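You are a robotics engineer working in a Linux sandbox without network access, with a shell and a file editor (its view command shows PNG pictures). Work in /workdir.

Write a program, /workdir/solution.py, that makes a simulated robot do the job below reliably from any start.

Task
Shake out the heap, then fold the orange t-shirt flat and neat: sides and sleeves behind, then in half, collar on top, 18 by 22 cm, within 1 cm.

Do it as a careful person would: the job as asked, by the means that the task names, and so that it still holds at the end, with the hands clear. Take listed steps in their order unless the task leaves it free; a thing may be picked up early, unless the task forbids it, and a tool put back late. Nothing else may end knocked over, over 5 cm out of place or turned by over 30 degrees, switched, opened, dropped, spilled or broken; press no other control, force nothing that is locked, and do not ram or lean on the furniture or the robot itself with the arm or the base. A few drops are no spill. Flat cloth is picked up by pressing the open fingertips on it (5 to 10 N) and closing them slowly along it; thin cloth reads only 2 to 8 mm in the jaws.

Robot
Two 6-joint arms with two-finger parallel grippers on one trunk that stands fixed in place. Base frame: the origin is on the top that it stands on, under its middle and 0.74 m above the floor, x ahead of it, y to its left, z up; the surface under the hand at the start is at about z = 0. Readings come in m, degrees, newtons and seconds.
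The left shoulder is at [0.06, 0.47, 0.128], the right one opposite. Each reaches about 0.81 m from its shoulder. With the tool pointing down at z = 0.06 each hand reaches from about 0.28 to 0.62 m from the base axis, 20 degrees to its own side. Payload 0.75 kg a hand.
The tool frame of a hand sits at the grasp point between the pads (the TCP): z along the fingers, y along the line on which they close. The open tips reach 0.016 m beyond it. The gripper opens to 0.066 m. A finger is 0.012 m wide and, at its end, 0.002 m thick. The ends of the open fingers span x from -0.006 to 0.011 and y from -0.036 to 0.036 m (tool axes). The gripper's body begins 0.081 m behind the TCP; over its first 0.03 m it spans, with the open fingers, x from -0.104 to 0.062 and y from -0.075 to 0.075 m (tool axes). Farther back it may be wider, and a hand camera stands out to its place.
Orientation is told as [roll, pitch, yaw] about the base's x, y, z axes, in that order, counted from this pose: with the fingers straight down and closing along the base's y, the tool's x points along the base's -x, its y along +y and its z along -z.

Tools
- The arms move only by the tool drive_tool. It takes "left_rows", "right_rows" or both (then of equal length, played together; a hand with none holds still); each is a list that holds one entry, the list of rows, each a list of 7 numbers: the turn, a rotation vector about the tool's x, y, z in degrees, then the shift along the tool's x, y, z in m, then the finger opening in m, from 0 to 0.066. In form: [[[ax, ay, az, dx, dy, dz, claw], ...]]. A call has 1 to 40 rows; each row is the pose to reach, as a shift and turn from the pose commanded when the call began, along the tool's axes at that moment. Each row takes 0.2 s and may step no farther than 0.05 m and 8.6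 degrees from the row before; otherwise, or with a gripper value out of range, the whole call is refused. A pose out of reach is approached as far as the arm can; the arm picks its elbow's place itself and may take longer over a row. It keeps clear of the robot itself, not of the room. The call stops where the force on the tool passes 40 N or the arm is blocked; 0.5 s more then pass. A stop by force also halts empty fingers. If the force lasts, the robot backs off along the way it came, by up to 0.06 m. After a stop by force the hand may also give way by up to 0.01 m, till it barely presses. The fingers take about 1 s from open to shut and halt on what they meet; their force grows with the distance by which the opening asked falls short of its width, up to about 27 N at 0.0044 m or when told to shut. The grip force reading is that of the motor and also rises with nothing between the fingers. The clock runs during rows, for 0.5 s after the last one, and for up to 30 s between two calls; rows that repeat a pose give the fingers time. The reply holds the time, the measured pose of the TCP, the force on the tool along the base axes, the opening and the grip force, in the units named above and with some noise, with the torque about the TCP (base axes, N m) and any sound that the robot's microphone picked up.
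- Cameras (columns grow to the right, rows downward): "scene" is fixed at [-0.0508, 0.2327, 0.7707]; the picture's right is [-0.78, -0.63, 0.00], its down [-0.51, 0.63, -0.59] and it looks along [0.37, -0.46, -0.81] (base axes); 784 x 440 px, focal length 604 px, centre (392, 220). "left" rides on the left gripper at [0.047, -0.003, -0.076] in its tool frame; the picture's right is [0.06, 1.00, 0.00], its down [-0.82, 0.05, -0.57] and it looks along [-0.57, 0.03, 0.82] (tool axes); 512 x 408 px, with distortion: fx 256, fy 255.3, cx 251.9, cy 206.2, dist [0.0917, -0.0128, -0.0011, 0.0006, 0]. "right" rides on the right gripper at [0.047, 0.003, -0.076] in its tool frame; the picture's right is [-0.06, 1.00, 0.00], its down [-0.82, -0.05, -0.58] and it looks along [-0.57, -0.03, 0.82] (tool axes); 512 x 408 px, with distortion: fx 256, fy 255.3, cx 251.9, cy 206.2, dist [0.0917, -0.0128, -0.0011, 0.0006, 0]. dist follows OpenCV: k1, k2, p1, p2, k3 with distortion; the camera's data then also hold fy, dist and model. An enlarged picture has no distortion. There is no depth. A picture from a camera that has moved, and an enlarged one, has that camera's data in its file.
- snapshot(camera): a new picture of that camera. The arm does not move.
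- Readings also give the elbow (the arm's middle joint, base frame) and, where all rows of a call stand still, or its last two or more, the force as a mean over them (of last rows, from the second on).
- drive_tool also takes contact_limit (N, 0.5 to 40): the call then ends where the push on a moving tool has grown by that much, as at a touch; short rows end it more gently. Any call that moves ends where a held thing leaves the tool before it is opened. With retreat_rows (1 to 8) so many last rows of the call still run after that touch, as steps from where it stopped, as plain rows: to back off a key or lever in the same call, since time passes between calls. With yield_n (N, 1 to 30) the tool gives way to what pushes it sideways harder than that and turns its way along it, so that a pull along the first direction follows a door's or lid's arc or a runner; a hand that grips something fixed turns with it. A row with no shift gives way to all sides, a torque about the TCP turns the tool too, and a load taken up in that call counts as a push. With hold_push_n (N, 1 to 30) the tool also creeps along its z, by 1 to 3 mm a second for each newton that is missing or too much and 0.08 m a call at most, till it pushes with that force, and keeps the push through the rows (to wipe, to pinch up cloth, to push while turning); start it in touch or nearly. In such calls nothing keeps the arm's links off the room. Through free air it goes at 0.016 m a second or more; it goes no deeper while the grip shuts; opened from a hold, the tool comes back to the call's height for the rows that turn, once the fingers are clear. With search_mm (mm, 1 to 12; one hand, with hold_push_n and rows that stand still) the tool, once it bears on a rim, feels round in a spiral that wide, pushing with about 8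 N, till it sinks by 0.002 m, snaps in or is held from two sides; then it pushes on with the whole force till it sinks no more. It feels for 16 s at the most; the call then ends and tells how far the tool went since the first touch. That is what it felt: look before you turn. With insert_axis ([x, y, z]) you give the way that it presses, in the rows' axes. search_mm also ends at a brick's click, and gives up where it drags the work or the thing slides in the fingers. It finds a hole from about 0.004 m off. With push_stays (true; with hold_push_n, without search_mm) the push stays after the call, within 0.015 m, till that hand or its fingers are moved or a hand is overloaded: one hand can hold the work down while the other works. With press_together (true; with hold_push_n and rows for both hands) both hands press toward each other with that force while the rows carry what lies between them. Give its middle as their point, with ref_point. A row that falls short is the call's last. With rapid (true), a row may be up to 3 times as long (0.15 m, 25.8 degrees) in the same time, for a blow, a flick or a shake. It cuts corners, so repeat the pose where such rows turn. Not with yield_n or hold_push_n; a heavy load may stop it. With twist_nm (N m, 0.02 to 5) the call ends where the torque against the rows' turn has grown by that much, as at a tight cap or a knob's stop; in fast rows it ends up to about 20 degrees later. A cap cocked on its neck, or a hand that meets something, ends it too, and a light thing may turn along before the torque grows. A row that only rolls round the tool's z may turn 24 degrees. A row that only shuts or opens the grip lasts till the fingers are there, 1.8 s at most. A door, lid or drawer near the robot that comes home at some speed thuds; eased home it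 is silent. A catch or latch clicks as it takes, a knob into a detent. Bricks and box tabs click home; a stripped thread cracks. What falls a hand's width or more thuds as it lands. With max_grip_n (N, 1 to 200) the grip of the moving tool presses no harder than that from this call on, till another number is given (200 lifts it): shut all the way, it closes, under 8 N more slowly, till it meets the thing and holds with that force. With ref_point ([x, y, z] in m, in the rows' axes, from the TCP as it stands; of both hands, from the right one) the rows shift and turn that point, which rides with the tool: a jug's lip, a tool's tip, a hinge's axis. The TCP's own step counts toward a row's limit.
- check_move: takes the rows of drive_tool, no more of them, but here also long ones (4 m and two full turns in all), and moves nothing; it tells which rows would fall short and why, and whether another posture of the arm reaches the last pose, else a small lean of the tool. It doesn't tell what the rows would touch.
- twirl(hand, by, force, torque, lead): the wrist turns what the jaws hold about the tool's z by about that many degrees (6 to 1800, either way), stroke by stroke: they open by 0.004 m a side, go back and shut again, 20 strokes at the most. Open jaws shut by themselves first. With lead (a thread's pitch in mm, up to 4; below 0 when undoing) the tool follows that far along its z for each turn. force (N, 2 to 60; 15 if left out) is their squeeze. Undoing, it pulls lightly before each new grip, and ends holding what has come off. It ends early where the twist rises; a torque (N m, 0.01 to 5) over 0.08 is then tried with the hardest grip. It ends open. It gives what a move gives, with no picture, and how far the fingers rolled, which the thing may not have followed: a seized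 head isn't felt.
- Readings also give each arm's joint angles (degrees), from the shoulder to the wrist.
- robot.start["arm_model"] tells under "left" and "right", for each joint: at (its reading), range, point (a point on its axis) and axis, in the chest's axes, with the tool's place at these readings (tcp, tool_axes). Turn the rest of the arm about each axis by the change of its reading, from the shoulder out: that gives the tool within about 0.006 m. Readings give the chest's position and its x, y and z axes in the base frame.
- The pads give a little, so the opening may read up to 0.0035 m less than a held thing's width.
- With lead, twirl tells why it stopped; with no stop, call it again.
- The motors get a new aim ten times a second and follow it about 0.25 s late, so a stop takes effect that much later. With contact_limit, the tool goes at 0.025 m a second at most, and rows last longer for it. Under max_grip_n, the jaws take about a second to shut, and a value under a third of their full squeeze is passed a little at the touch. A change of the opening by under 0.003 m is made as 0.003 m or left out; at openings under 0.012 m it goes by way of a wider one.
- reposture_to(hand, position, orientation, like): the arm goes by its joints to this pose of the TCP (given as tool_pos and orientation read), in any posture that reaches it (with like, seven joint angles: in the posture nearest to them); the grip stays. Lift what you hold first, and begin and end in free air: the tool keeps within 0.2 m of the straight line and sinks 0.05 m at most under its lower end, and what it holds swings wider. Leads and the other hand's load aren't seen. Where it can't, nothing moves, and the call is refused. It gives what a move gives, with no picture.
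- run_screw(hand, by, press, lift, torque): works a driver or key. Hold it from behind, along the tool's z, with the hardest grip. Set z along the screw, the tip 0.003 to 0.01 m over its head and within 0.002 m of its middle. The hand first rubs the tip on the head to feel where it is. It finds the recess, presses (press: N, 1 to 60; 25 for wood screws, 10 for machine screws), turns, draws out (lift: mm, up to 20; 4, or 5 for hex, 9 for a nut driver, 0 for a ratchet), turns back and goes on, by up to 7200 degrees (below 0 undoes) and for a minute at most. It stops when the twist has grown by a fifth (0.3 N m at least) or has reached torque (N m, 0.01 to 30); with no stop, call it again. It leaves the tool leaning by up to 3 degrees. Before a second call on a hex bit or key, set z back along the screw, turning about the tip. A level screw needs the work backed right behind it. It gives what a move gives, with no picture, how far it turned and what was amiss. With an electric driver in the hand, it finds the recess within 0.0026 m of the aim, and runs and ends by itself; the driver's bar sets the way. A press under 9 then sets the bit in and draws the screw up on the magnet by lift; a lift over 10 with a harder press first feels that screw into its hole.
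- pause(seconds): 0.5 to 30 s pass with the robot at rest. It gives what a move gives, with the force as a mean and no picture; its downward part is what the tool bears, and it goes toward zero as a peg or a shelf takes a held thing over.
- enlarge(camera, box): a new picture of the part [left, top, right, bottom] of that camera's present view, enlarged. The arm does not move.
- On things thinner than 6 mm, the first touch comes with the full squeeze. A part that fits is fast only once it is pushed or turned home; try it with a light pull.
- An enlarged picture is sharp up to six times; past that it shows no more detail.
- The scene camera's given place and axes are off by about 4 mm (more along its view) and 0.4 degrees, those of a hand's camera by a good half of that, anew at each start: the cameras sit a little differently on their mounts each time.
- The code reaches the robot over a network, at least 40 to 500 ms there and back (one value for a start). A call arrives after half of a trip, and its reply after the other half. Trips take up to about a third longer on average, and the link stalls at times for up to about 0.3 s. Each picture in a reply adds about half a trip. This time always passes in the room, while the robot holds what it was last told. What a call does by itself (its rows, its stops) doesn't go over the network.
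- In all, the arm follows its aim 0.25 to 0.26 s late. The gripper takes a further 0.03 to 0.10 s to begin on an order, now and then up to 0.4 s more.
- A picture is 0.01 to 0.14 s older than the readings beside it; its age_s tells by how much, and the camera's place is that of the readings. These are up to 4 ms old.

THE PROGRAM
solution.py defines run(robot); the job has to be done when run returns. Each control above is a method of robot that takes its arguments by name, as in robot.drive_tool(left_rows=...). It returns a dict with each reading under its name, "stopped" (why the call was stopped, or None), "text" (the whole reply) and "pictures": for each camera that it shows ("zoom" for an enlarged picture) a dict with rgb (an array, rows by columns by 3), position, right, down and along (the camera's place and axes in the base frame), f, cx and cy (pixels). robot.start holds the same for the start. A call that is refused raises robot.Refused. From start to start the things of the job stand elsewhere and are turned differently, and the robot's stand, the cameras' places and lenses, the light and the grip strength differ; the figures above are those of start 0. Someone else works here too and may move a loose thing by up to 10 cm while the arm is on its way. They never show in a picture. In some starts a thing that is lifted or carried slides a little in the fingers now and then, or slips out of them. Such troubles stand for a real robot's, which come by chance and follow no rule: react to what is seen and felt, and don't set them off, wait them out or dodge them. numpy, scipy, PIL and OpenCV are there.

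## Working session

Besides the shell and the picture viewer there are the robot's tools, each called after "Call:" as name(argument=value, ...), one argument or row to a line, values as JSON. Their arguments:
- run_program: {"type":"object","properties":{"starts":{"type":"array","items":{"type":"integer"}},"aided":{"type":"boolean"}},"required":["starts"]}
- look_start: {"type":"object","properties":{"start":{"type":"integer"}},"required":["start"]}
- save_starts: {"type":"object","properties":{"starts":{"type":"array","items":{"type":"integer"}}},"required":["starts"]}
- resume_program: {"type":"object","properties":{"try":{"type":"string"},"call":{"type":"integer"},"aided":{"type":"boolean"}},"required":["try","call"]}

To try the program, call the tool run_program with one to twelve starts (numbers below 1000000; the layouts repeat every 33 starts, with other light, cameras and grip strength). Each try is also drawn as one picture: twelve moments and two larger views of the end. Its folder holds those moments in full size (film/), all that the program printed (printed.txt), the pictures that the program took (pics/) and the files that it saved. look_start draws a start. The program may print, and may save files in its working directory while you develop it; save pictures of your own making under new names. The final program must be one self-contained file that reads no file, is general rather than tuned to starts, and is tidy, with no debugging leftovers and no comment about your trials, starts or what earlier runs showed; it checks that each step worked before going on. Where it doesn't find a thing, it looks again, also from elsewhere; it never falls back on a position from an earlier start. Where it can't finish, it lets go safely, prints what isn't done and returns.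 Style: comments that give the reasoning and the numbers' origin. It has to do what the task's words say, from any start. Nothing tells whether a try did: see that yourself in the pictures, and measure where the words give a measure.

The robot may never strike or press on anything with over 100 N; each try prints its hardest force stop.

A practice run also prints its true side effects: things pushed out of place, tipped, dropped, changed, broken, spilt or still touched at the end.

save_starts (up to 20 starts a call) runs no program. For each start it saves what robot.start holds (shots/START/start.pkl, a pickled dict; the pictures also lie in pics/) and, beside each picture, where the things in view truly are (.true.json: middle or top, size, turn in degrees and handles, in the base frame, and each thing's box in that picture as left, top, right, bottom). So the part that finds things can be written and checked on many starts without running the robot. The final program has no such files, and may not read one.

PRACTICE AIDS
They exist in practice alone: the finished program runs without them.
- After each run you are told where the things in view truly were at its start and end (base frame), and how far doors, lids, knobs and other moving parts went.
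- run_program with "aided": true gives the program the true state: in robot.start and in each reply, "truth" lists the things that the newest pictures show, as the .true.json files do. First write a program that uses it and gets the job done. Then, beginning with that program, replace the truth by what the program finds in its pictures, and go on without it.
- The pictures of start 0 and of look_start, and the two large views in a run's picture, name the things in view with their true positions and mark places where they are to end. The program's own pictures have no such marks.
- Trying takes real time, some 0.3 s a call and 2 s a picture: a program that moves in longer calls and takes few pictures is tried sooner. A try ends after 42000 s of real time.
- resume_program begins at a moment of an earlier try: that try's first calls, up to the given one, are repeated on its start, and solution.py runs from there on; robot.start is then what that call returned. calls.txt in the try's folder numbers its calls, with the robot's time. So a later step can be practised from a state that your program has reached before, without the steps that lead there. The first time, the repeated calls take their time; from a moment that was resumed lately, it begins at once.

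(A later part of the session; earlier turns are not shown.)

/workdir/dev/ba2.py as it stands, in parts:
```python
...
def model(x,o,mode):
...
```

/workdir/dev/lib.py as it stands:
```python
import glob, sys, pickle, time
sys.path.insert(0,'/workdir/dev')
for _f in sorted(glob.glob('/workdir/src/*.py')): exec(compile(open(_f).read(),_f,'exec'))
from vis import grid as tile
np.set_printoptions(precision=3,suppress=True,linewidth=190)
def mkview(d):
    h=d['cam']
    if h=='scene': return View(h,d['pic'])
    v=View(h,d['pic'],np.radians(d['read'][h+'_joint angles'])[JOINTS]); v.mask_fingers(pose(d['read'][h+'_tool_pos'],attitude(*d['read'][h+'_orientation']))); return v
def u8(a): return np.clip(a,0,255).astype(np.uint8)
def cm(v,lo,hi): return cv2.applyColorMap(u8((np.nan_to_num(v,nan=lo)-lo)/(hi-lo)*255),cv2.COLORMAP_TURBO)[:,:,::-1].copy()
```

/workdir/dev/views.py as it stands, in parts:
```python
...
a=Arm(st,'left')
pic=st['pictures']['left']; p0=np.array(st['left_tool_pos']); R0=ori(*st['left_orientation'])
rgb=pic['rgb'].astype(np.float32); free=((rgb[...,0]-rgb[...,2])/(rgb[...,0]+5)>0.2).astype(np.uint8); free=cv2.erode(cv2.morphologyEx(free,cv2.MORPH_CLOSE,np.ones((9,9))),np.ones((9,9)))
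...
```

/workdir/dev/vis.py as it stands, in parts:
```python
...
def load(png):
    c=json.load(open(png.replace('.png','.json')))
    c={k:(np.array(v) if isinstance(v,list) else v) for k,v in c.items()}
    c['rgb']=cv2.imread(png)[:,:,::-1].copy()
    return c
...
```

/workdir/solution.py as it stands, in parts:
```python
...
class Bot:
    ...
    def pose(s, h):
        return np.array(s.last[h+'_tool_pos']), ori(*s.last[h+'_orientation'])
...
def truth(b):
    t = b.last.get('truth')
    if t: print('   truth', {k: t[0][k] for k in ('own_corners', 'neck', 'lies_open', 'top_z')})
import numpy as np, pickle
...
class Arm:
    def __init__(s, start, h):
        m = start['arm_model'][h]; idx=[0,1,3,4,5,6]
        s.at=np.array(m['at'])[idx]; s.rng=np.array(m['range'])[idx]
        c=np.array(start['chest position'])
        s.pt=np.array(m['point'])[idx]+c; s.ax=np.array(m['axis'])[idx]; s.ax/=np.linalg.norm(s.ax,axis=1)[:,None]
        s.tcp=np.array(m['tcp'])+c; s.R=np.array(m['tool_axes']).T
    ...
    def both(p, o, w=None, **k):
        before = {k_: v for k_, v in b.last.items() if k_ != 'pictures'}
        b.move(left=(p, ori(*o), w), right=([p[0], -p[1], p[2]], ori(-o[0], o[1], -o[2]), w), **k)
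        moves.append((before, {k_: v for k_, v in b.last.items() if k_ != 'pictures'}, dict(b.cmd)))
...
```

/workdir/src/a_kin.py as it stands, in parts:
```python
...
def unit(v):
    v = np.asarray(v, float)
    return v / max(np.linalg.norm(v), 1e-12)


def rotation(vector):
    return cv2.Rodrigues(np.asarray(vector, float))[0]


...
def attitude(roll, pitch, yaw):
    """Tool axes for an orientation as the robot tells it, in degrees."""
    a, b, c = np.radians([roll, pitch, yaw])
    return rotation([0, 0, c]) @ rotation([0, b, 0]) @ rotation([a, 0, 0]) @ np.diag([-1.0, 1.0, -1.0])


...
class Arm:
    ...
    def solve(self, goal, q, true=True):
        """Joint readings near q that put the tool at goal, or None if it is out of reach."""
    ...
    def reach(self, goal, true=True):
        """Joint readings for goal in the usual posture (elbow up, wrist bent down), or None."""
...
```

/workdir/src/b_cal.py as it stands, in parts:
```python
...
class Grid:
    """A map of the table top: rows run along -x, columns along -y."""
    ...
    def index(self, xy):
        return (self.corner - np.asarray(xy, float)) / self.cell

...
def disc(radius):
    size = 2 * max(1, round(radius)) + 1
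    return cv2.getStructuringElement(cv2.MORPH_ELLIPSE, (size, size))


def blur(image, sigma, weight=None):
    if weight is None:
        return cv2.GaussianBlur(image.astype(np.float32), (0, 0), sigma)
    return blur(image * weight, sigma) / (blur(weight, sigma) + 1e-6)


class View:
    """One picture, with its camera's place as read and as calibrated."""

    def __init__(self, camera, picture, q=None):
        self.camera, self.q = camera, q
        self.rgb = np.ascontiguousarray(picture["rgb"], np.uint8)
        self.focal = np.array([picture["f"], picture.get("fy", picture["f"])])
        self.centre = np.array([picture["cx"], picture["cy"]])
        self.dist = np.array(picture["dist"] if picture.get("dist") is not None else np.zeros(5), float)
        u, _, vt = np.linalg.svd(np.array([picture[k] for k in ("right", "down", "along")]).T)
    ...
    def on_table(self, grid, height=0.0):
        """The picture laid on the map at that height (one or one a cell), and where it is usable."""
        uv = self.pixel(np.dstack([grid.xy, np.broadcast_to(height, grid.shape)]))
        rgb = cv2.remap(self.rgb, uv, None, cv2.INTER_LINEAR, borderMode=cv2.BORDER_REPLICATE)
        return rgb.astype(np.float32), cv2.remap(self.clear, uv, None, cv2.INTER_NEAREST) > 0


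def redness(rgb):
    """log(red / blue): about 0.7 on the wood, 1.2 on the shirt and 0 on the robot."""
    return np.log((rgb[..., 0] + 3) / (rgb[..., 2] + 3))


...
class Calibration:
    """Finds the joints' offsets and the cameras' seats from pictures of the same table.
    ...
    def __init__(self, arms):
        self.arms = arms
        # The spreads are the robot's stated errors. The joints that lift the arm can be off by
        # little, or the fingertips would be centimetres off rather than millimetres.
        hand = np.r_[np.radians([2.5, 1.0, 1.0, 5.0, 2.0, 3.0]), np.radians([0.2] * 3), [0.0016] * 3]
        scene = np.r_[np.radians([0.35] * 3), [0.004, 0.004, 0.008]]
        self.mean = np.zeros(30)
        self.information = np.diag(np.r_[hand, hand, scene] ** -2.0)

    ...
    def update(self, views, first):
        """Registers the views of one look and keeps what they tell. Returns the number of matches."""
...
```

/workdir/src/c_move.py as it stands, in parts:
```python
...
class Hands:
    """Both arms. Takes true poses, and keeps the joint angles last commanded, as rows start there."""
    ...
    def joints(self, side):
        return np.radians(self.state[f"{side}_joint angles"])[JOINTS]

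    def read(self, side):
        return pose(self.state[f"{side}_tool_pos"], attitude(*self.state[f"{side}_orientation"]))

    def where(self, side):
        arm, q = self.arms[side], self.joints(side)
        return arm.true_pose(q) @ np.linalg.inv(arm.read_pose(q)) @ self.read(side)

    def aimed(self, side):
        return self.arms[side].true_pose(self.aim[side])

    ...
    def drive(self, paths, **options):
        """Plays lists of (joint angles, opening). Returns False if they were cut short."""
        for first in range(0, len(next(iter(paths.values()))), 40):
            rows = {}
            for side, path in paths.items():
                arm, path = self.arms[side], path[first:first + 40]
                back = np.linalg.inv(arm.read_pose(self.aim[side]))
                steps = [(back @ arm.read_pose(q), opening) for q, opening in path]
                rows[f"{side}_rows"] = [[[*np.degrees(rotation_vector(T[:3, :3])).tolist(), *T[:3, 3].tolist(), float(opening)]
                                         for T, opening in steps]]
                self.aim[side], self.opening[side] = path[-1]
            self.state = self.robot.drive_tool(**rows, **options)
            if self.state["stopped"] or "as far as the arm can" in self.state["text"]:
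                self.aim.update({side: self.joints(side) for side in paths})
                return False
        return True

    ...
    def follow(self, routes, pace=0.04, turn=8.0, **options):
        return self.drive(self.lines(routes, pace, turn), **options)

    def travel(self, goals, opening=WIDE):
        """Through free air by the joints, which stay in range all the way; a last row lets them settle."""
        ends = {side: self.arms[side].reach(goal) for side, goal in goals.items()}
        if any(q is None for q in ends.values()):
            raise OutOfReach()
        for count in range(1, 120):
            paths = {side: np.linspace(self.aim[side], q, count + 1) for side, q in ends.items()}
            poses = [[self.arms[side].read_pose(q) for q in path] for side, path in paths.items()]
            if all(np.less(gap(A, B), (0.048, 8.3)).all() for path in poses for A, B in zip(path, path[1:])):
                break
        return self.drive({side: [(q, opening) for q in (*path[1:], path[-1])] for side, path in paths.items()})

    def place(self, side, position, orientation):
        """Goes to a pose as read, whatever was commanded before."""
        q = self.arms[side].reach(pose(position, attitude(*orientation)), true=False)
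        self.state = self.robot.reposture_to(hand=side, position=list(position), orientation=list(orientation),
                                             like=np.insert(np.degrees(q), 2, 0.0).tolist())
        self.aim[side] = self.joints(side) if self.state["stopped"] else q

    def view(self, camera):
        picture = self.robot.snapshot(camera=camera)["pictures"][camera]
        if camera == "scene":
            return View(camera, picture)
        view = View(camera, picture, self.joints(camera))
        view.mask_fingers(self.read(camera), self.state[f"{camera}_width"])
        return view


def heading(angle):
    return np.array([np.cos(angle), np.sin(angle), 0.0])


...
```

View /tmp/m.png

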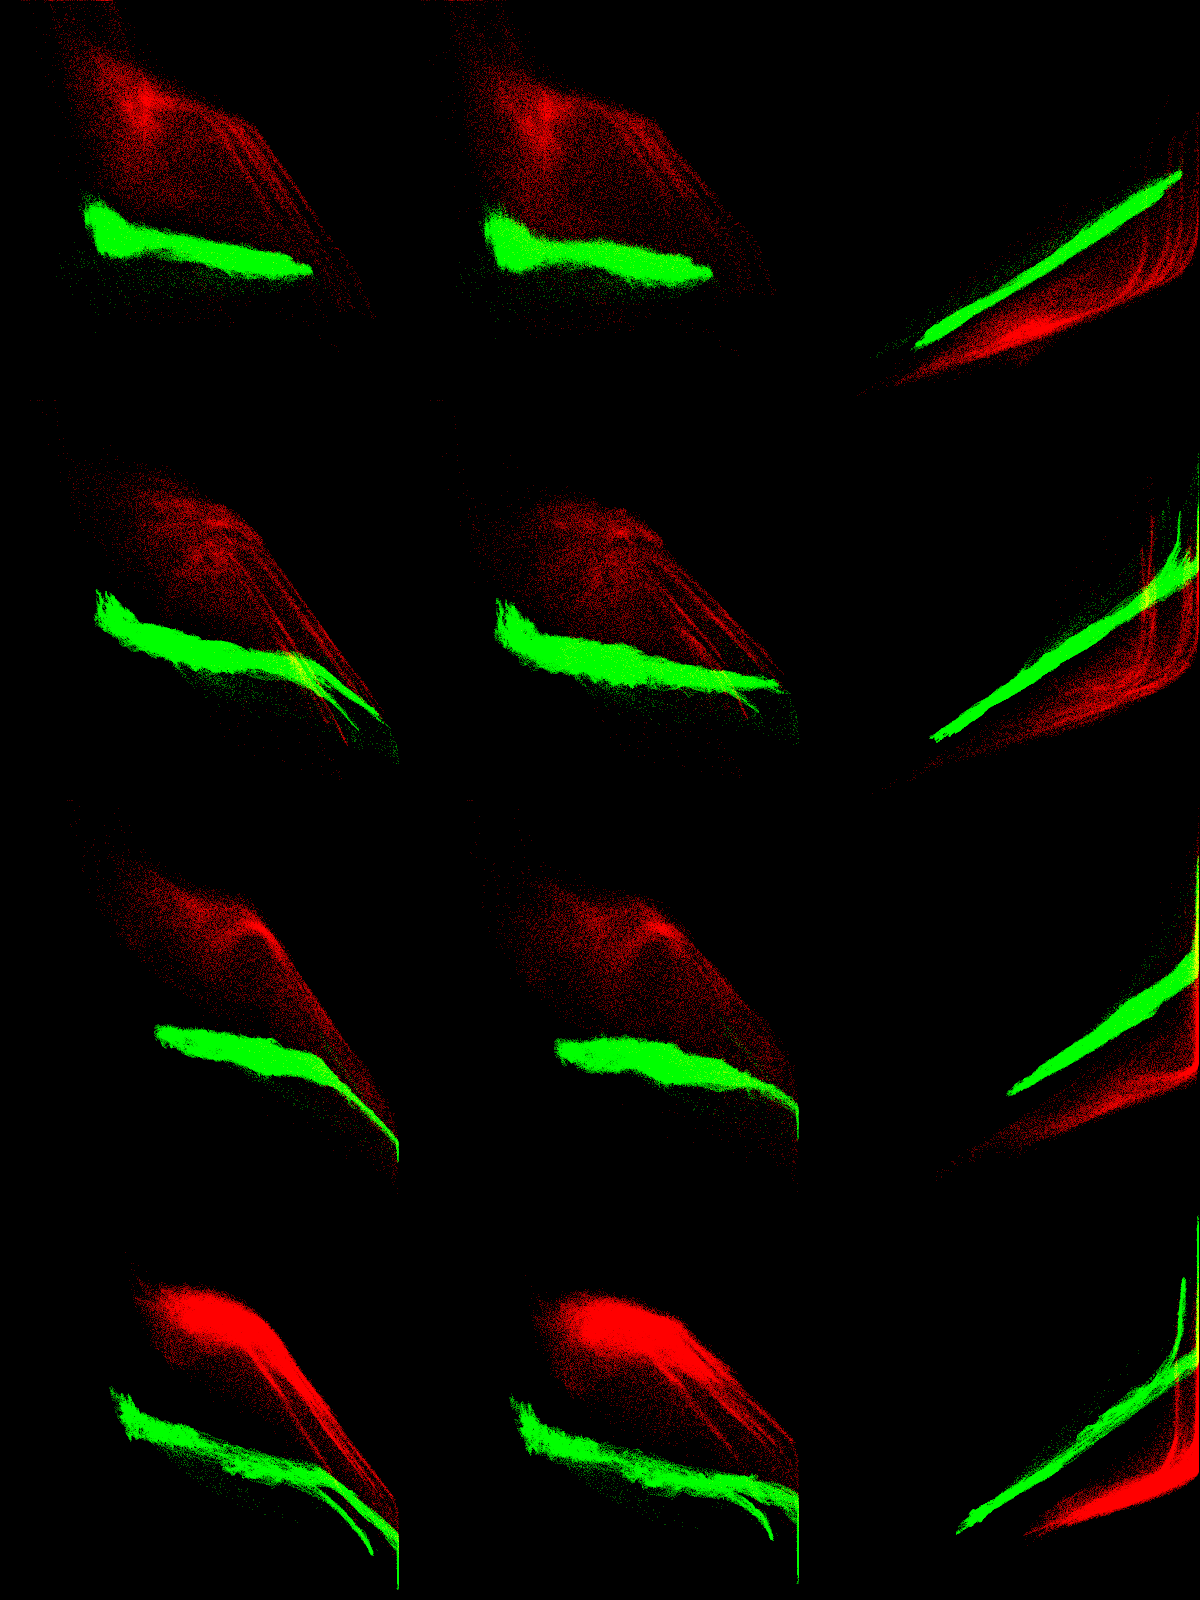

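```bash
cd /workdir; cat > src/d_see.py <<'E'


# ---------------------------------------------------------------- seeing the shirt

MAP = Grid(0.002, (0.03, 0.60), (-0.402, 0.402))
CLOTH = 0.004                             # the height of the shirt's edge over the table


def grown(mask, metres):
    return cv2.dilate(mask.astype(np.uint8), disc(metres / MAP.cell)) > 0


def shrunk(mask, metres):
    return ~grown(~mask, metres)


def largest(mask):
    labels, count = ndimage.label(mask)
    return labels == 1 + np.argmax(np.bincount(labels.ravel())[1:]) if count else mask


def wood_levels(red, light, free):
    """The wood's redness and brightness, carried on smoothly under the shirt; None without wood."""
    red, light, free = red[1::3, 1::3], light[1::3, 1::3], free[1::3, 1::3]
    x, y = np.moveaxis(MAP.xy[1::3, 1::3] - [0.3, 0.0], -1, 0)
    terms = np.dstack([np.ones(x.shape), x, y, x * x, x * y, y * y])
    if free.sum() < 150:
        return None

    def smooth(values, wood):
        fit = terms @ np.linalg.solve(terms[wood].T @ terms[wood] + np.diag([0, 0.1, 0.1, 0.02, 0.02, 0.02]),
                                      terms[wood].T @ values[wood])
        return fit, fit + blur((values - fit) * wood, 4) / (blur(wood, 4) + 0.02)

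    # The shirt only adds redness, so the palest cells are wood.
    wood = free & (red < np.percentile(red[free], 20) + 0.2)
    for _ in range(4):
        over = red - smooth(red, wood)[0]
        wood = free & (over < 0.13) & (over > -0.35)
        if wood.sum() < 50:
            return None
    return [cv2.resize(smooth(values, wood)[1], MAP.shape[::-1]) for values in (red, light)]


def shirt_score(view, near, height=CLOTH):
    """For each cell 0 on wood, about 1 on the shirt and nan where hidden; and where it is white."""
    rgb, clear = view.on_table(MAP, height)
    red, light = blur(redness(rgb), 0.6), blur(np.log(rgb[..., 1] + 10), 0.6)
    grey = grown(shrunk(red < 0.2, 0.004), 0.010)
    levels = wood_levels(red, light, clear & ~grey & ~near)
    if levels is None:
        return np.full(MAP.shape, np.nan, np.float32), np.zeros(MAP.shape, bool)
    # The shirt is 0.42 redder than the wood, less where glare pales both. Where its red is at the
    # picture's ceiling it pales to the wood's colour, but then it is much the brighter.
    score = (red - levels[0]) / np.clip(0.7 * levels[0], 0.25, 0.42)
    blown = near & (rgb[..., 0] > 0.95 * np.percentile(view.rgb[..., 0], 99.7))
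    score = np.where(blown, np.maximum(score, 0) + np.maximum(light - levels[1] - 0.02, 0) / 0.16, score)
    white = clear & (red < np.minimum(0.3, levels[0] - 0.15)) & (light > levels[1] - 0.05)
    return np.where(clear & ~grey, score, np.nan).astype(np.float32), white


class Sight:
    """The shirt's footprint from several views.

    A single view smears what is high over the table behind it, so a cell counts as shirt only if
    two views in three show it so. Each round keeps the last one's shirt out of the wood's model.
    """

    def __init__(self, views):
        near = np.zeros(MAP.shape, bool)
        for _ in range(3):
            scores, white = map(np.array, zip(*(shirt_score(view, near) for view in views)))
            seen = np.isfinite(scores).sum(0)
            ranked = np.sort(np.nan_to_num(scores, nan=9.0), 0)
            self.score = np.where(seen >= 2, np.take_along_axis(ranked, seen[None] // 3, 0)[0], 0.0)
            cloth = largest(grown(shrunk(self.score > 0.5, 0.004), 0.004))
            self.white = grown(shrunk(white.sum(0) >= np.maximum(2, seen), 0.004), 0.004)
            self.white &= shrunk(grown(cloth, 0.05), 0.045)
            self.mask = ndimage.binary_fill_holes(cloth | (grown(self.white, 0.012) & shrunk(grown(cloth, 0.05), 0.05)))
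            likely = (np.nan_to_num(scores) > 0.6).sum(0) >= np.maximum(2, seen / 3)
            near = grown(largest(grown(shrunk(likely, 0.004), 0.004) | self.mask), 0.014)
        self.area = self.mask.sum() * MAP.cell ** 2
E
cat > /tmp/seg1.py <<'E'
import sys,warnings; sys.path.insert(0,'/workdir/dev'); warnings.simplefilter('ignore')
from lib import *
def V(d):
    v=View.__new__(View); v.__dict__=d; return v
sets=[[V(d) for d in vs] for vs in pickle.load(open('/tmp/sets.pkl','rb'))]
ims=[]
for vs in sets:
    t=time.time(); S=Sight(vs); print(time.time()-t,S.area)
    st_=np.array([np.where(u[...,None],r,np.nan) for r,u in (v.on_table(MAP,CLOTH) for v in vs)])
    im=u8(np.nan_to_num(np.nanmedian(st_,0)))
    c,_=cv2.findContours(S.mask.astype(np.uint8),cv2.RETR_EXTERNAL,cv2.CHAIN_APPROX_NONE)
    e=cm(S.score,-0.4,1.6); cv2.drawContours(e,c,-1,(0,0,0),1); e[S.white]=255
    ims+=[im,e]
tile(ims,4)
E
python3 /tmp/seg1.py
```

```text
1.2452287673950195 0.028995999999999997
0.9955673217773438 0.0283
1.0238900184631348 0.028547999999999997
1.0142385959625244 0.02924
1.099256992340088 0.09765199999999999
```

View /tmp/m.png

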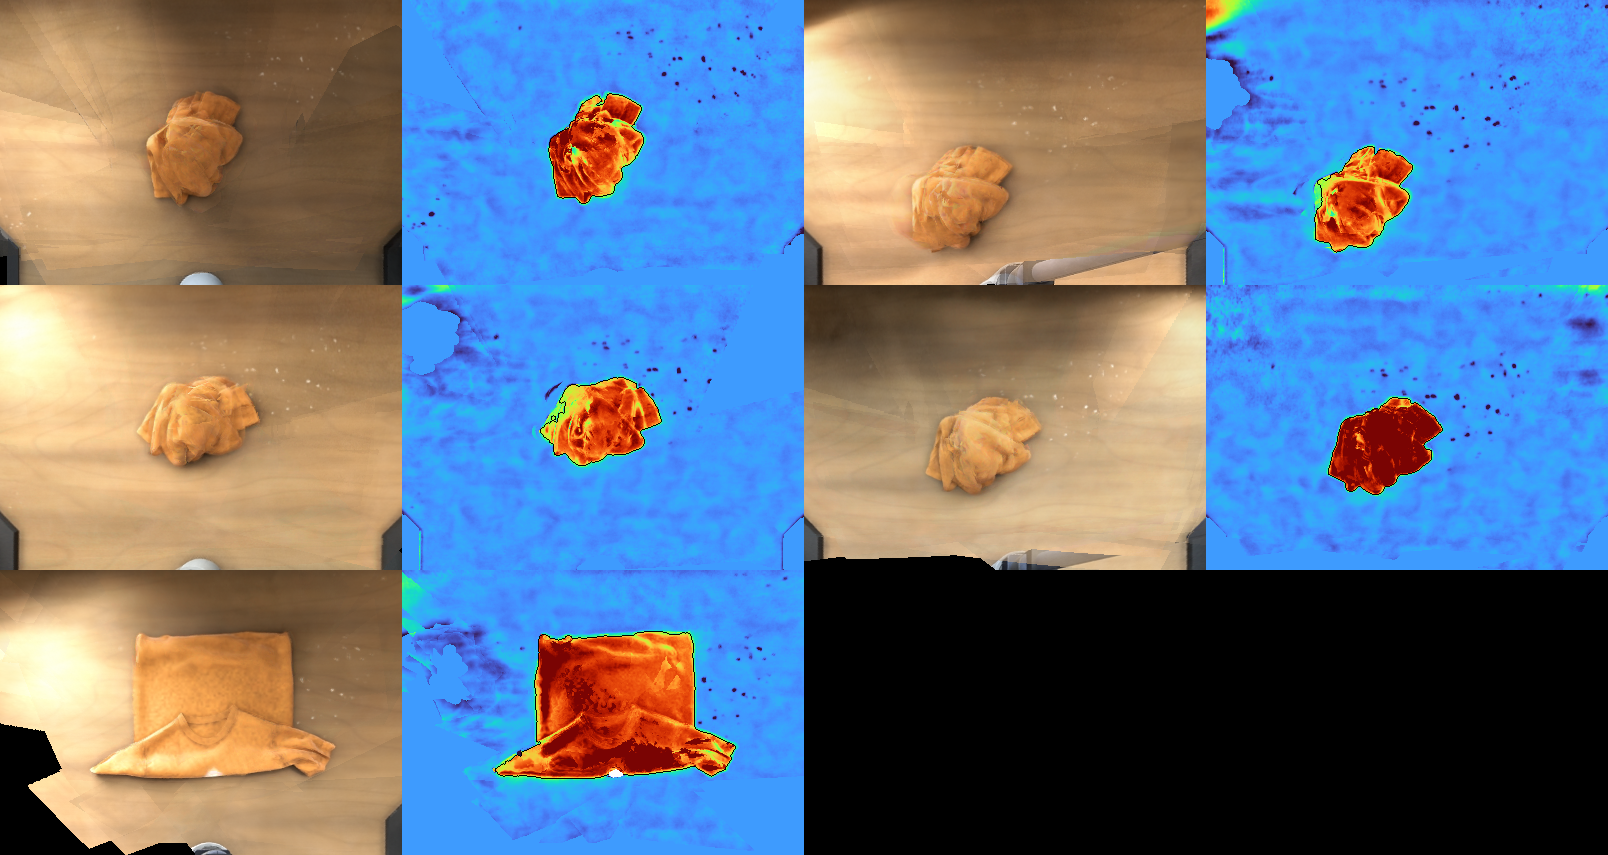

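```bash
cd /workdir; df -h . /tmp | cat; python3 - <<'E'
p='/workdir/src/c_move.py'; s=open(p).read()
a=s.index('def heading(angle)')
s=s[:a]+'''def across(v):
    """The level direction a quarter turn to the left of v."""
    return np.array([-v[1], v[0]])


def grip(xy, height, facing, lean=(0.0, 0.0)):
    """The tool's pose with the middle of its fingertips at that place and height.

    The camera looks toward facing, and the jaws close across that. The fingers point down, then
    lean toward the direction of lean by its length in degrees.
    """
    y = np.r_[across(unit(facing)), 0.0]
    R = rotation(np.radians([lean[1], -lean[0], 0.0])) @ np.array([np.cross(y, -UP), y, -UP]).T
    return pose(np.r_[xy, height] - TIP * R[:, 2], R)


def tips(T):
    return T[:3, 3] + TIP * T[:3, 2]


def shifted(T, by):
    return pose(T[:3, 3] + by, T[:3, :3])
'''
open(p,'w').write(s)
E
cat > src/e_eyes.py <<'E'


class Eyes:
    """Surveys of the table with both hands' cameras and the scene camera."""

    # Places and orientations of the left hand, mirrored for the right: as high as the wrist's range
    # allows, and such that the fingers hide another part of the table each time.
    STANDS = [((0.20, 0.30, 0.355), (0, 6, -70)), ((0.20, 0.14, 0.38), (-20, 12, 0)),
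              ((0.33, 0.13, 0.31), (-15, 10, 0)), ((0.42, 0.17, 0.27), (0, 0, -115))]

    def __init__(self, hands):
        self.hands, self.calibration, self.calibrated = hands, Calibration(hands.arms), False

    def stand(self, number, side):
        position, orientation = self.STANDS[number]
        return np.multiply(position, (1, SIGN[side], 1)), np.multiply(orientation, (SIGN[side], 1, SIGN[side]))

    def go(self, number):
        goals = {side: self.stand(number, side) for side in SIDES}
        self.hands.travel({side: pose(p, attitude(*o)) for side, (p, o) in goals.items()}, true=False)

    def look(self):
        views = []
        for number in range(len(self.STANDS)):
            self.go(number)
            views += [self.hands.view(camera) for camera in SIDES + ("scene",) * (number == 0)]
        self.matches = self.calibration.update(views, not self.calibrated)
        self.calibrated, self.views = True, views
        return Sight(views)
E
python3 - <<'E'
p='/workdir/src/c_move.py'; s=open(p).read()
s=s.replace("def travel(self, goals, opening=WIDE):","def travel(self, goals, opening=WIDE, true=True):").replace("self.arms[side].reach(goal) for","self.arms[side].reach(goal, true) for")
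open(p,'w').write(s)
E
cat > dev/harness.py <<'E'
# development only: logging proxy, state for resuming, pictures
import os, re, time, pickle, warnings, traceback
warnings.simplefilter('ignore')
np.set_printoptions(precision=3,suppress=True,linewidth=220)
START=int(re.search(r'start(\d+)',os.getcwd()).group(1)) if re.search(r'start(\d+)',os.getcwd()) else -1
def log(*a):
    with open('log.txt','a') as f: print(*a,file=f)
class Proxy:
    def __init__(s,robot):
        s._r=robot; s.start=robot.start; s.Refused=robot.Refused; s.n=0; s.hands=None; s.eyes=None; s.truth=robot.start.get('truth'); s.T0=time.time(); s.arm_start=robot.start
    def __getattr__(s,name):
        f=getattr(s._r,name)
        def call(**kw):
            t0=time.time(); r=f(**kw); s.n+=1
            if r.get('truth'): s.truth=r['truth']
            if 'left_tool_pos' in r:
                h=s.hands; opts={k:v for k,v in kw.items() if not k.endswith('_rows')}
                n=max([len(v[0]) for k,v in kw.items() if k.endswith('_rows')]+[0])
                log(f"#{s.n} {name} rows={n} {opts if name=='drive_tool' else ''} t={r['time']} real={time.time()-t0:.0f}/{time.time()-s.T0:.0f} stopped={r['stopped']}", *[l[:150] for l in r['text'].split('\n') if 'reach' in l or 'sound' in l][:2])
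                if h is not None:
                    old=h.state; h.state=r
                    for side in SIDES:
                        if name!='drive_tool' or side+'_rows' in kw:
                            log(f"    {side[0]} tips {tips(h.where(side))*1000} off {((tips(h.where(side))-tips(h.aimed(side)))*1000).round(1)} F {r[side+'_force']} w {r[side+'_width']} {r[side+'_finger_force']} lag {np.degrees(h.aim[side]-h.joints(side)).round(1)}")
                    h.state=old
                    with open('moves.pkl','ab') as g: pickle.dump((s.n,kw,{k:v for k,v in r.items() if k!='pictures'},dict(h.aim)),g)
                    if s.eyes is not None:
                        os.makedirs('state',exist_ok=True); c=s.eyes.calibration
                        pickle.dump(dict(start={k:v for k,v in s.arm_start.items() if k!='pictures'},state={k:v for k,v in r.items() if k!='pictures'},aim=h.aim,opening=h.opening,mean=c.mean,information=c.information,calibrated=s.eyes.calibrated),open(f'state/{s.n}.pkl','wb'))
            return r
        return call
def setup(robot,resume=None):
    P=Proxy(robot)
    if 'arm_model' not in robot.start:
        st=pickle.load(open(f'/workdir/runs/{resume[0]}/state/{resume[1]}.pkl','rb')); P.start=P.arm_start=st['start']; P.n=resume[1]
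    hands=Hands(P); eyes=Eyes(hands); P.hands=hands; P.eyes=eyes
    if 'arm_model' not in robot.start:
        hands.state,hands.aim,hands.opening=st['state'],st['aim'],st['opening']
        c=eyes.calibration; c.mean,c.information,eyes.calibrated=st['mean'],st['information'],st['calibrated']
        for side,arm in hands.arms.items(): arm.offset=c.mean[c.FIRST[side]:c.FIRST[side]+6].copy()
    return P,hands,eyes
def fused(views,grid=None,height=None):
    grid=grid or MAP
    st=np.array([np.where(u[...,None],r*(150/np.median(v.rgb[::4,::4,1])),np.nan) for v in views for r,u in [v.on_table(grid,CLOTH if height is None else height)]])
    st[np.broadcast_to((redness(st)<0.12)[...,None]&(st[...,1:2]<150),st.shape)]=np.nan
    return np.clip(np.nan_to_num(np.nanmedian(st,0))*0.9,0,255).astype(np.uint8)
def keep(P,eyes,sight,tag,marks=()):
    name=f'look{P.n:03d}_{tag}'
    pickle.dump(dict(views=[dict(v.__dict__,rgb=cv2.imencode('.png',v.rgb)[1],clear=cv2.imencode('.png',v.clear)[1]) for v in eyes.views],truth=P.truth),open(name+'.pkl','wb'))
    im=fused(eyes.views).copy()
    c,_=cv2.findContours(sight.mask.astype(np.uint8),cv2.RETR_EXTERNAL,cv2.CHAIN_APPROX_NONE)
    for k in c: im[k[::3,0,1],k[::3,0,0]]=(0,0,255)
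    for x in (0.1,0.2,0.3,0.4,0.5):
        for y in (-0.3,-0.2,-0.1,0,0.1,0.2,0.3):
            r,cc=MAP.index((x,y)).round().astype(int); im[r,cc-1:cc+2]=im[r-1:r+2,cc]=(0,90,0)
    for m in marks: cv2.circle(im,tuple(MAP.index(m[:2]).round().astype(int)[::-1].tolist()),3,(0,255,0),1)
    if P.truth:
        t=P.truth[0]
        for m in list(t['own_corners'])+[t['neck']]: cv2.circle(im,tuple(MAP.index(m[:2]).round().astype(int)[::-1].tolist()),2,(255,0,255),-1)
        log('   truth',{k:t[k] for k in t if k not in('name','box')})
    cv2.putText(im,f"{START} {name} {'open' if P.truth and P.truth[0].get('lies_open') else ''}",(3,12),0,0.45,(0,0,0))
    cv2.imwrite(name+'.png',im[:,:,::-1]); log(f'   {name} area {sight.area:.4f} matches {eyes.matches} offsets',*[np.degrees(a.offset).round(1) for a in eyes.hands.arms.values()])
def load_look(path):
    d=pickle.load(open(path,'rb')); vs=[]
    for e in d['views']:
        v=View.__new__(View); v.__dict__=dict(e,rgb=cv2.imdecode(e['rgb'],-1),clear=cv2.imdecode(e['clear'],-1)); vs.append(v)
    return vs,d['truth']
E
cat >> dev/lib.py <<'E'
exec(open('/workdir/dev/harness.py').read())
E
cat > dev/mk.sh <<'E'
#!/bin/bash
# usage: mk.sh experiment.py  -> solution.py = src + harness + experiment
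cd /workdir; (echo "import os; os.environ['OPENBLAS_NUM_THREADS']='1'"; cat src/*.py dev/harness.py "$@") > solution.py; python3 -c "import solution"
E
chmod +x dev/mk.sh
cat > dev/x1.py <<'E'

def outline(mask):
    c=max(cv2.findContours(mask.astype(np.uint8),cv2.RETR_EXTERNAL,cv2.CHAIN_APPROX_NONE)[0],key=len)
    return MAP.place(c[:,0,::-1])
def heap_ends(sight):
    o=outline(sight.mask); d=np.linalg.norm(o[:,None]-o[None],axis=2); i,j=np.unravel_index(d.argmax(),d.shape)
    if o[i,1]<o[j,1]: i,j=j,i
    axis=unit(o[i]-o[j]); cells=MAP.xy[sight.mask]; out={}
    for side,k,s in(('left',i,1),('right',j,-1)):
        part=cells[((o[k]-cells)@axis*s<0.03)&(np.linalg.norm(cells-o[k],axis=1)<0.05)]
        out[side]=(part.mean(0),-s*axis)
    return out
def pinch(hands,goals,opening,depth,steps=1):
    hands.travel({s:shifted(T,UP*0.13) for s,T in goals.items()},opening)
    hands.follow({s:[(shifted(T,UP*0.025),opening)]*2 for s,T in goals.items()},0.03)
    hands.follow({s:[(shifted(T,-UP*depth),opening)]*3 for s,T in goals.items()},0.01)
    hands.follow({s:[(shifted(T,-UP*depth),w) for w in (list(np.linspace(opening,0.012,steps))[1:]+[0.0,0.0])] for s,T in goals.items()})
def both(x,half,z,lean,fwd=0,w=0.0,y=0.0):
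    return {s:(grip((x,y+SIGN[s]*half),z,(0,-SIGN[s]),(fwd,-SIGN[s]*lean)),w) for s in SIDES}
def route(*pts): return {s:[p[s] for p in pts] for s in SIDES}
def here(hands,by=(0,0,0),w=None): return {s:(shifted(hands.aimed(s),by),hands.opening[s] if w is None else w) for s in SIDES}
def run(robot):
    P,hands,eyes=setup(robot)
    for s in SIDES: hands.place(s,*eyes.stand(0,s))
    sight=eyes.look(); ends=heap_ends(sight); keep(P,eyes,sight,'heap',[e[0] for e in ends.values()])
    depth=(0.002,0.006)[START%2]; steps=(1,4)[START//2%2]; log('depth',depth,'steps',steps)
    pinch(hands,{s:grip(p,0,f,15*f) for s,(p,f) in ends.items()},0.045,depth,steps)
    hands.follow(route(here(hands,(0,0,0.10))),0.03)
    hands.follow(route(both(0.30,0.17,0.30,30),both(0.30,0.205,0.46,50)),0.04)
    for half in(0.215,0.225,0.235,0.245):
        hands.follow(route(*[both(0.30,half,0.46,50)]*3))
    hands.view('scene')
    hands.follow(route(both(0.30,0.225,0.46,50)))
    hands.follow(route(*[both(x,0.225,z,50) for x,z in [(0.36,0.42),(0.26,0.47)]*2+[(0.30,0.46)]]),0.15,25,rapid=True)
    hands.view('scene')
    hands.follow(route(both(0.50,0.23,0.31,30),both(0.42,0.23,0.19,20),both(0.22,0.23,0.025,15)),0.03)
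    hands.follow(route(here(hands,w=0.045),here(hands,(0,0,0.12),0.045)))
    sight=eyes.look(); o=outline(sight.mask)
    c={s:o[np.argmax(o@[1,SIGN[s]*0.7])] for s in SIDES}; along=across(unit(c['left']-c['right']))
    f={s:unit(along+SIGN[s]*unit(c['right']-c['left'])) for s in SIDES}; pts={s:c[s]+0.025*f[s] for s in SIDES}
    keep(P,eyes,sight,'flop',list(pts.values()))
    pinch(hands,{s:grip(pts[s],0,f[s],10*f[s]) for s in SIDES},0.045,depth,steps)
    half=np.linalg.norm(pts['left']-pts['right'])/2
    hands.follow(route(here(hands,(-0.03,0,0.06))),0.03)
    hands.follow(route(both(0.35,half,0.25,35),both(0.25,half,0.49,55)),0.04)
    hands.view('scene')
    hands.follow(route(both(0.13,half,0.48,55),both(0.13,half,0.43,55),both(0.30,half,0.25,35),both(0.53,half,0.02,25)),0.03)
    hands.follow(route(here(hands,w=0.045),here(hands,(0,0,0.12),0.045)))
    sight=eyes.look(); keep(P,eyes,sight,'flat')
E
dev/mk.sh dev/x1.py; cat > /tmp/t.py <<'E'
import sys; sys.path.insert(0,'/workdir')
from solution import *
class R: start=pickle.load(open('shots/0/start.pkl','rb'))
h=Hands(R)
for pts in ([both(0.3,0.12,0.1,15),both(0.30,0.17,0.30,30),both(0.30,0.205,0.46,50),both(0.3,0.245,0.46,50),both(0.36,0.225,0.42,50),both(0.26,0.225,0.47,50),both(0.50,0.23,0.31,30),both(0.42,0.23,0.19,20),both(0.22,0.23,0.025,15)],
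   [both(0.45,0.14,0.06,10),both(0.35,.14,0.25,35),both(0.25,.14,0.49,55),both(0.13,.14,0.48,55),both(0.13,.14,0.43,55),both(0.30,.14,0.25,35),both(0.53,.14,0.02,25),both(0.53,.14,0.14,25)]):
  for p in pts:
    q=h.arms['left'].reach(p['left'][0]); print(tips(p['left'][0]),None if q is None else np.degrees(q).round())
E
python3 /tmp/t.py
```

```text
Filesystem      Size  Used Avail Use% Mounted on
/dev/vda        252G  2.0G   80G   3% /
/dev/vda        252G  2.0G   80G   3% /
[0.3  0.12 0.1 ] [ 51.   8. 103.  11.  58. -44.]
[0.3  0.17 0.3 ] [ 39.  -9.  89.  23.  81. -51.]
[0.3   0.205 0.46 ] [ 23.  -9.  66.  45.  96. -51.]
[0.3   0.245 0.46 ] [ 14. -12.  69.  49. 101. -56.]
[0.36  0.225 0.42 ] [ 15.  -4.  69.  48.  95. -62.]
[0.26  0.225 0.47 ] [ 22. -16.  70.  46.  99. -50.]
[0.5  0.23 0.31] [ 17.  27.  38.  29. 104. -63.]
[0.42 0.23 0.19] [ 25.   7.  87.  19.  77. -68.]
[0.22  0.23  0.025] [ 49.  -7. 139.  16.  38. -53.]
[0.45 0.14 0.06] [ 37.  30.  77.   9.  67. -56.]
[0.35 0.14 0.25] [ 35.  -1.  91.  30.  70. -60.]
[0.25 0.14 0.49] [ 39. -10.  64.  40.  86. -39.]
[0.13 0.14 0.48] [ 65. -25.  78.  21.  75. -20.]
[0.13 0.14 0.43] [ 65. -30.  93.  22.  66. -24.]
[0.3  0.14 0.25] [ 41.  -8.  99.  28.  67. -56.]
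[0.53 0.14 0.02] [ 27.  41.  68.  25.  62. -73.]
[0.53 0.14 0.14] [ 27.  37.  53.  22.  79. -65.]
```

Call:
run_program(
  starts=[0,1,2,3,13,14,20,23],
  aided=true,
)

```text
start 0: the program ran to its end; ended at 96 s after 66 calls; force stops 0; side effects: none; picture: runs/011_start0/film.png
truly, at the start (base frame, m): orange t-shirt middle [0.208, -0.078, 0.032], its own corners (two of the hem, then the upper outer ends) [[0.128, -0.077, 0.001], [0.201, -0.074, 0.001], [0.249, -0.18, 0.001], [0.159, 0.003, 0.001]], the middle of its top edge [0.29, -0.107, 0.005], 21% lying open
truly, at the end (base frame, m): orange t-shirt middle [0.335, 0.012, 0.006], its own corners (two of the hem, then the upper outer ends) [[0.539, 0.163, 0.002], [0.533, -0.146, 0.008], [0.259, -0.154, 0.007], [0.267, 0.176, 0.011]], the middle of its top edge [0.143, 0.017, 0.002], 85% lying open

start 1: the program ran to its end; ended at 119 s after 66 calls; force stops 0; side effects: none; picture: runs/011_start1/film.png
truly, at the start (base frame, m): orange t-shirt middle [0.302, 0.021, 0.032], its own corners (two of the hem, then the upper outer ends) [[0.228, -0.007, 0.001], [0.295, 0.022, 0.001], [0.379, -0.059, 0.001], [0.227, 0.078, 0.001]], the middle of its top edge [0.389, 0.024, 0.005], 21% lying open
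truly, at the end (base frame, m): orange t-shirt middle [0.334, 0.01, 0.007], its own corners (two of the hem, then the upper outer ends) [[0.529, 0.15, 0.002], [0.532, -0.142, 0.002], [0.248, -0.161, 0.001], [0.264, 0.167, 0.001]], the middle of its top edge [0.142, 0.018, 0.002], 84% lying open

start 2: the program ran to its end; ended at 127 s after 66 calls; force stops 0; side effects: none; picture: runs/011_start2/film.png
truly, at the start (base frame, m): orange t-shirt middle [0.203, 0.095, 0.032], its own corners (two of the hem, then the upper outer ends) [[0.125, 0.08, 0.001], [0.196, 0.097, 0.001], [0.265, 0.003, 0.001], [0.138, 0.164, 0.001]], the middle of its top edge [0.289, 0.083, 0.005], 20% lying open
truly, at the end (base frame, m): orange t-shirt middle [0.331, -0.004, 0.007], its own corners (two of the hem, then the upper outer ends) [[0.53, 0.158, 0.002], [0.524, -0.147, 0.001], [0.261, -0.164, 0.008], [0.243, 0.154, 0.001]], the middle of its top edge [0.149, -0.008, 0.002], 82% lying open

start 3: the program crashed; ended at 73 s after 44 calls; force stops 0; side effects: none; picture: runs/011_start3/film.png
truly, at the start (base frame, m): orange t-shirt middle [0.303, 0.026, 0.032], its own corners (two of the hem, then the upper outer ends) [[0.227, 0.002, 0.001], [0.295, 0.027, 0.001], [0.375, -0.058, 0.001], [0.23, 0.087, 0.001]], the middle of its top edge [0.389, 0.024, 0.005], 21% lying open
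truly, at the end (base frame, m): orange t-shirt middle [0.307, -0.002, 0.007], its own corners (two of the hem, then the upper outer ends) [[0.505, 0.13, 0.003], [0.482, -0.169, 0.004], [0.226, -0.226, 0.005], [0.219, 0.229, 0.012]], the middle of its top edge [0.325, 0.001, 0.006], 69% lying open
Traceback (most recent call last):
  File "solution.py", line 719, in run
    pinch(hands,{s:grip(pts[s],0,f[s],10*f[s]) for s in SIDES},0.045,depth,steps)
    ~~~~~^^^^^^^^^^^^^^^^^^^^^^^^^^^^^^^^^^^^^^^^^^^^^^^^^^^^^^^^^^^^^^^^^^^^^^^^
  File "solution.py", line 691, in pinch
    hands.travel({s:shifted(T,UP*0.13) for s,T in goals.items()},opening)
    ~~~~~~~~~~~~^^^^^^^^^^^^^^^^^^^^^^^^^^^^^^^^^^^^^^^^^^^^^^^^^^^^^^^^^
  File "solution.py", line 454, in travel
    raise OutOfReach()
<run_path>.OutOfReach

start 13: the program ran to its end; ended at 119 s after 66 calls; force stops 0; side effects: none; picture: runs/011_start13/film.png
truly, at the start (base frame, m): orange t-shirt middle [0.33, 0.01, 0.032], its own corners (two of the hem, then the upper outer ends) [[0.256, 0.038, 0.001], [0.326, 0.016, 0.001], [0.336, -0.1, 0.001], [0.311, 0.103, 0.001]], the middle of its top edge [0.398, -0.044, 0.005], 21% lying open
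truly, at the end (base frame, m): orange t-shirt middle [0.339, 0.005, 0.007], its own corners (two of the hem, then the upper outer ends) [[0.537, 0.144, 0.007], [0.531, -0.141, 0.002], [0.256, -0.153, 0.003], [0.267, 0.17, 0.011]], the middle of its top edge [0.168, 0.009, 0.007], 80% lying open

start 14: the program ran to its end; ended at 105 s after 66 calls; force stops 0; side effects: none; picture: runs/011_start14/film.png
truly, at the start (base frame, m): orange t-shirt middle [0.261, -0.063, 0.032], its own corners (two of the hem, then the upper outer ends) [[0.187, -0.035, 0.001], [0.257, -0.057, 0.001], [0.266, -0.173, 0.001], [0.243, 0.03, 0.001]], the middle of its top edge [0.329, -0.118, 0.005], 21% lying open
truly, at the end (base frame, m): orange t-shirt middle [0.321, 0.013, 0.006], its own corners (two of the hem, then the upper outer ends) [[0.523, 0.164, 0.002], [0.522, -0.139, 0.002], [0.231, -0.132, 0.006], [0.258, 0.156, 0.009]], the middle of its top edge [0.126, 0.016, 0.002], 86% lying open

start 20: the program ran to its end; ended at 115 s after 66 calls; force stops 0; side effects: none; picture: runs/011_start20/film.png
truly, at the start (base frame, m): orange t-shirt middle [0.257, 0.031, 0.032], its own corners (two of the hem, then the upper outer ends) [[0.179, 0.019, 0.001], [0.25, 0.034, 0.001], [0.316, -0.062, 0.001], [0.195, 0.103, 0.001]], the middle of its top edge [0.343, 0.017, 0.005], 21% lying open
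truly, at the end (base frame, m): orange t-shirt middle [0.338, 0.003, 0.007], its own corners (two of the hem, then the upper outer ends) [[0.538, 0.168, 0.002], [0.523, -0.151, 0.002], [0.248, -0.165, 0.008], [0.283, 0.163, 0.007]], the middle of its top edge [0.153, 0.017, 0.003], 81% lying open

start 23: the program ran to its end; ended at 100 s after 66 calls; force stops 0; side effects: none; picture: runs/011_start23/film.png
truly, at the start (base frame, m): orange t-shirt middle [0.333, 0.027, 0.032], its own corners (two of the hem, then the upper outer ends) [[0.256, 0.045, 0.001], [0.328, 0.032, 0.001], [0.354, -0.082, 0.001], [0.302, 0.116, 0.001]], the middle of its top edge [0.408, -0.018, 0.005], 21% lying open
truly, at the end (base frame, m): orange t-shirt middle [0.338, 0.006, 0.006], its own corners (two of the hem, then the upper outer ends) [[0.537, 0.156, 0.002], [0.543, -0.151, 0.005], [0.241, -0.165, 0.006], [0.269, 0.174, 0.008]], the middle of its top edge [0.147, 0.022, 0.002], 86% lying open
```

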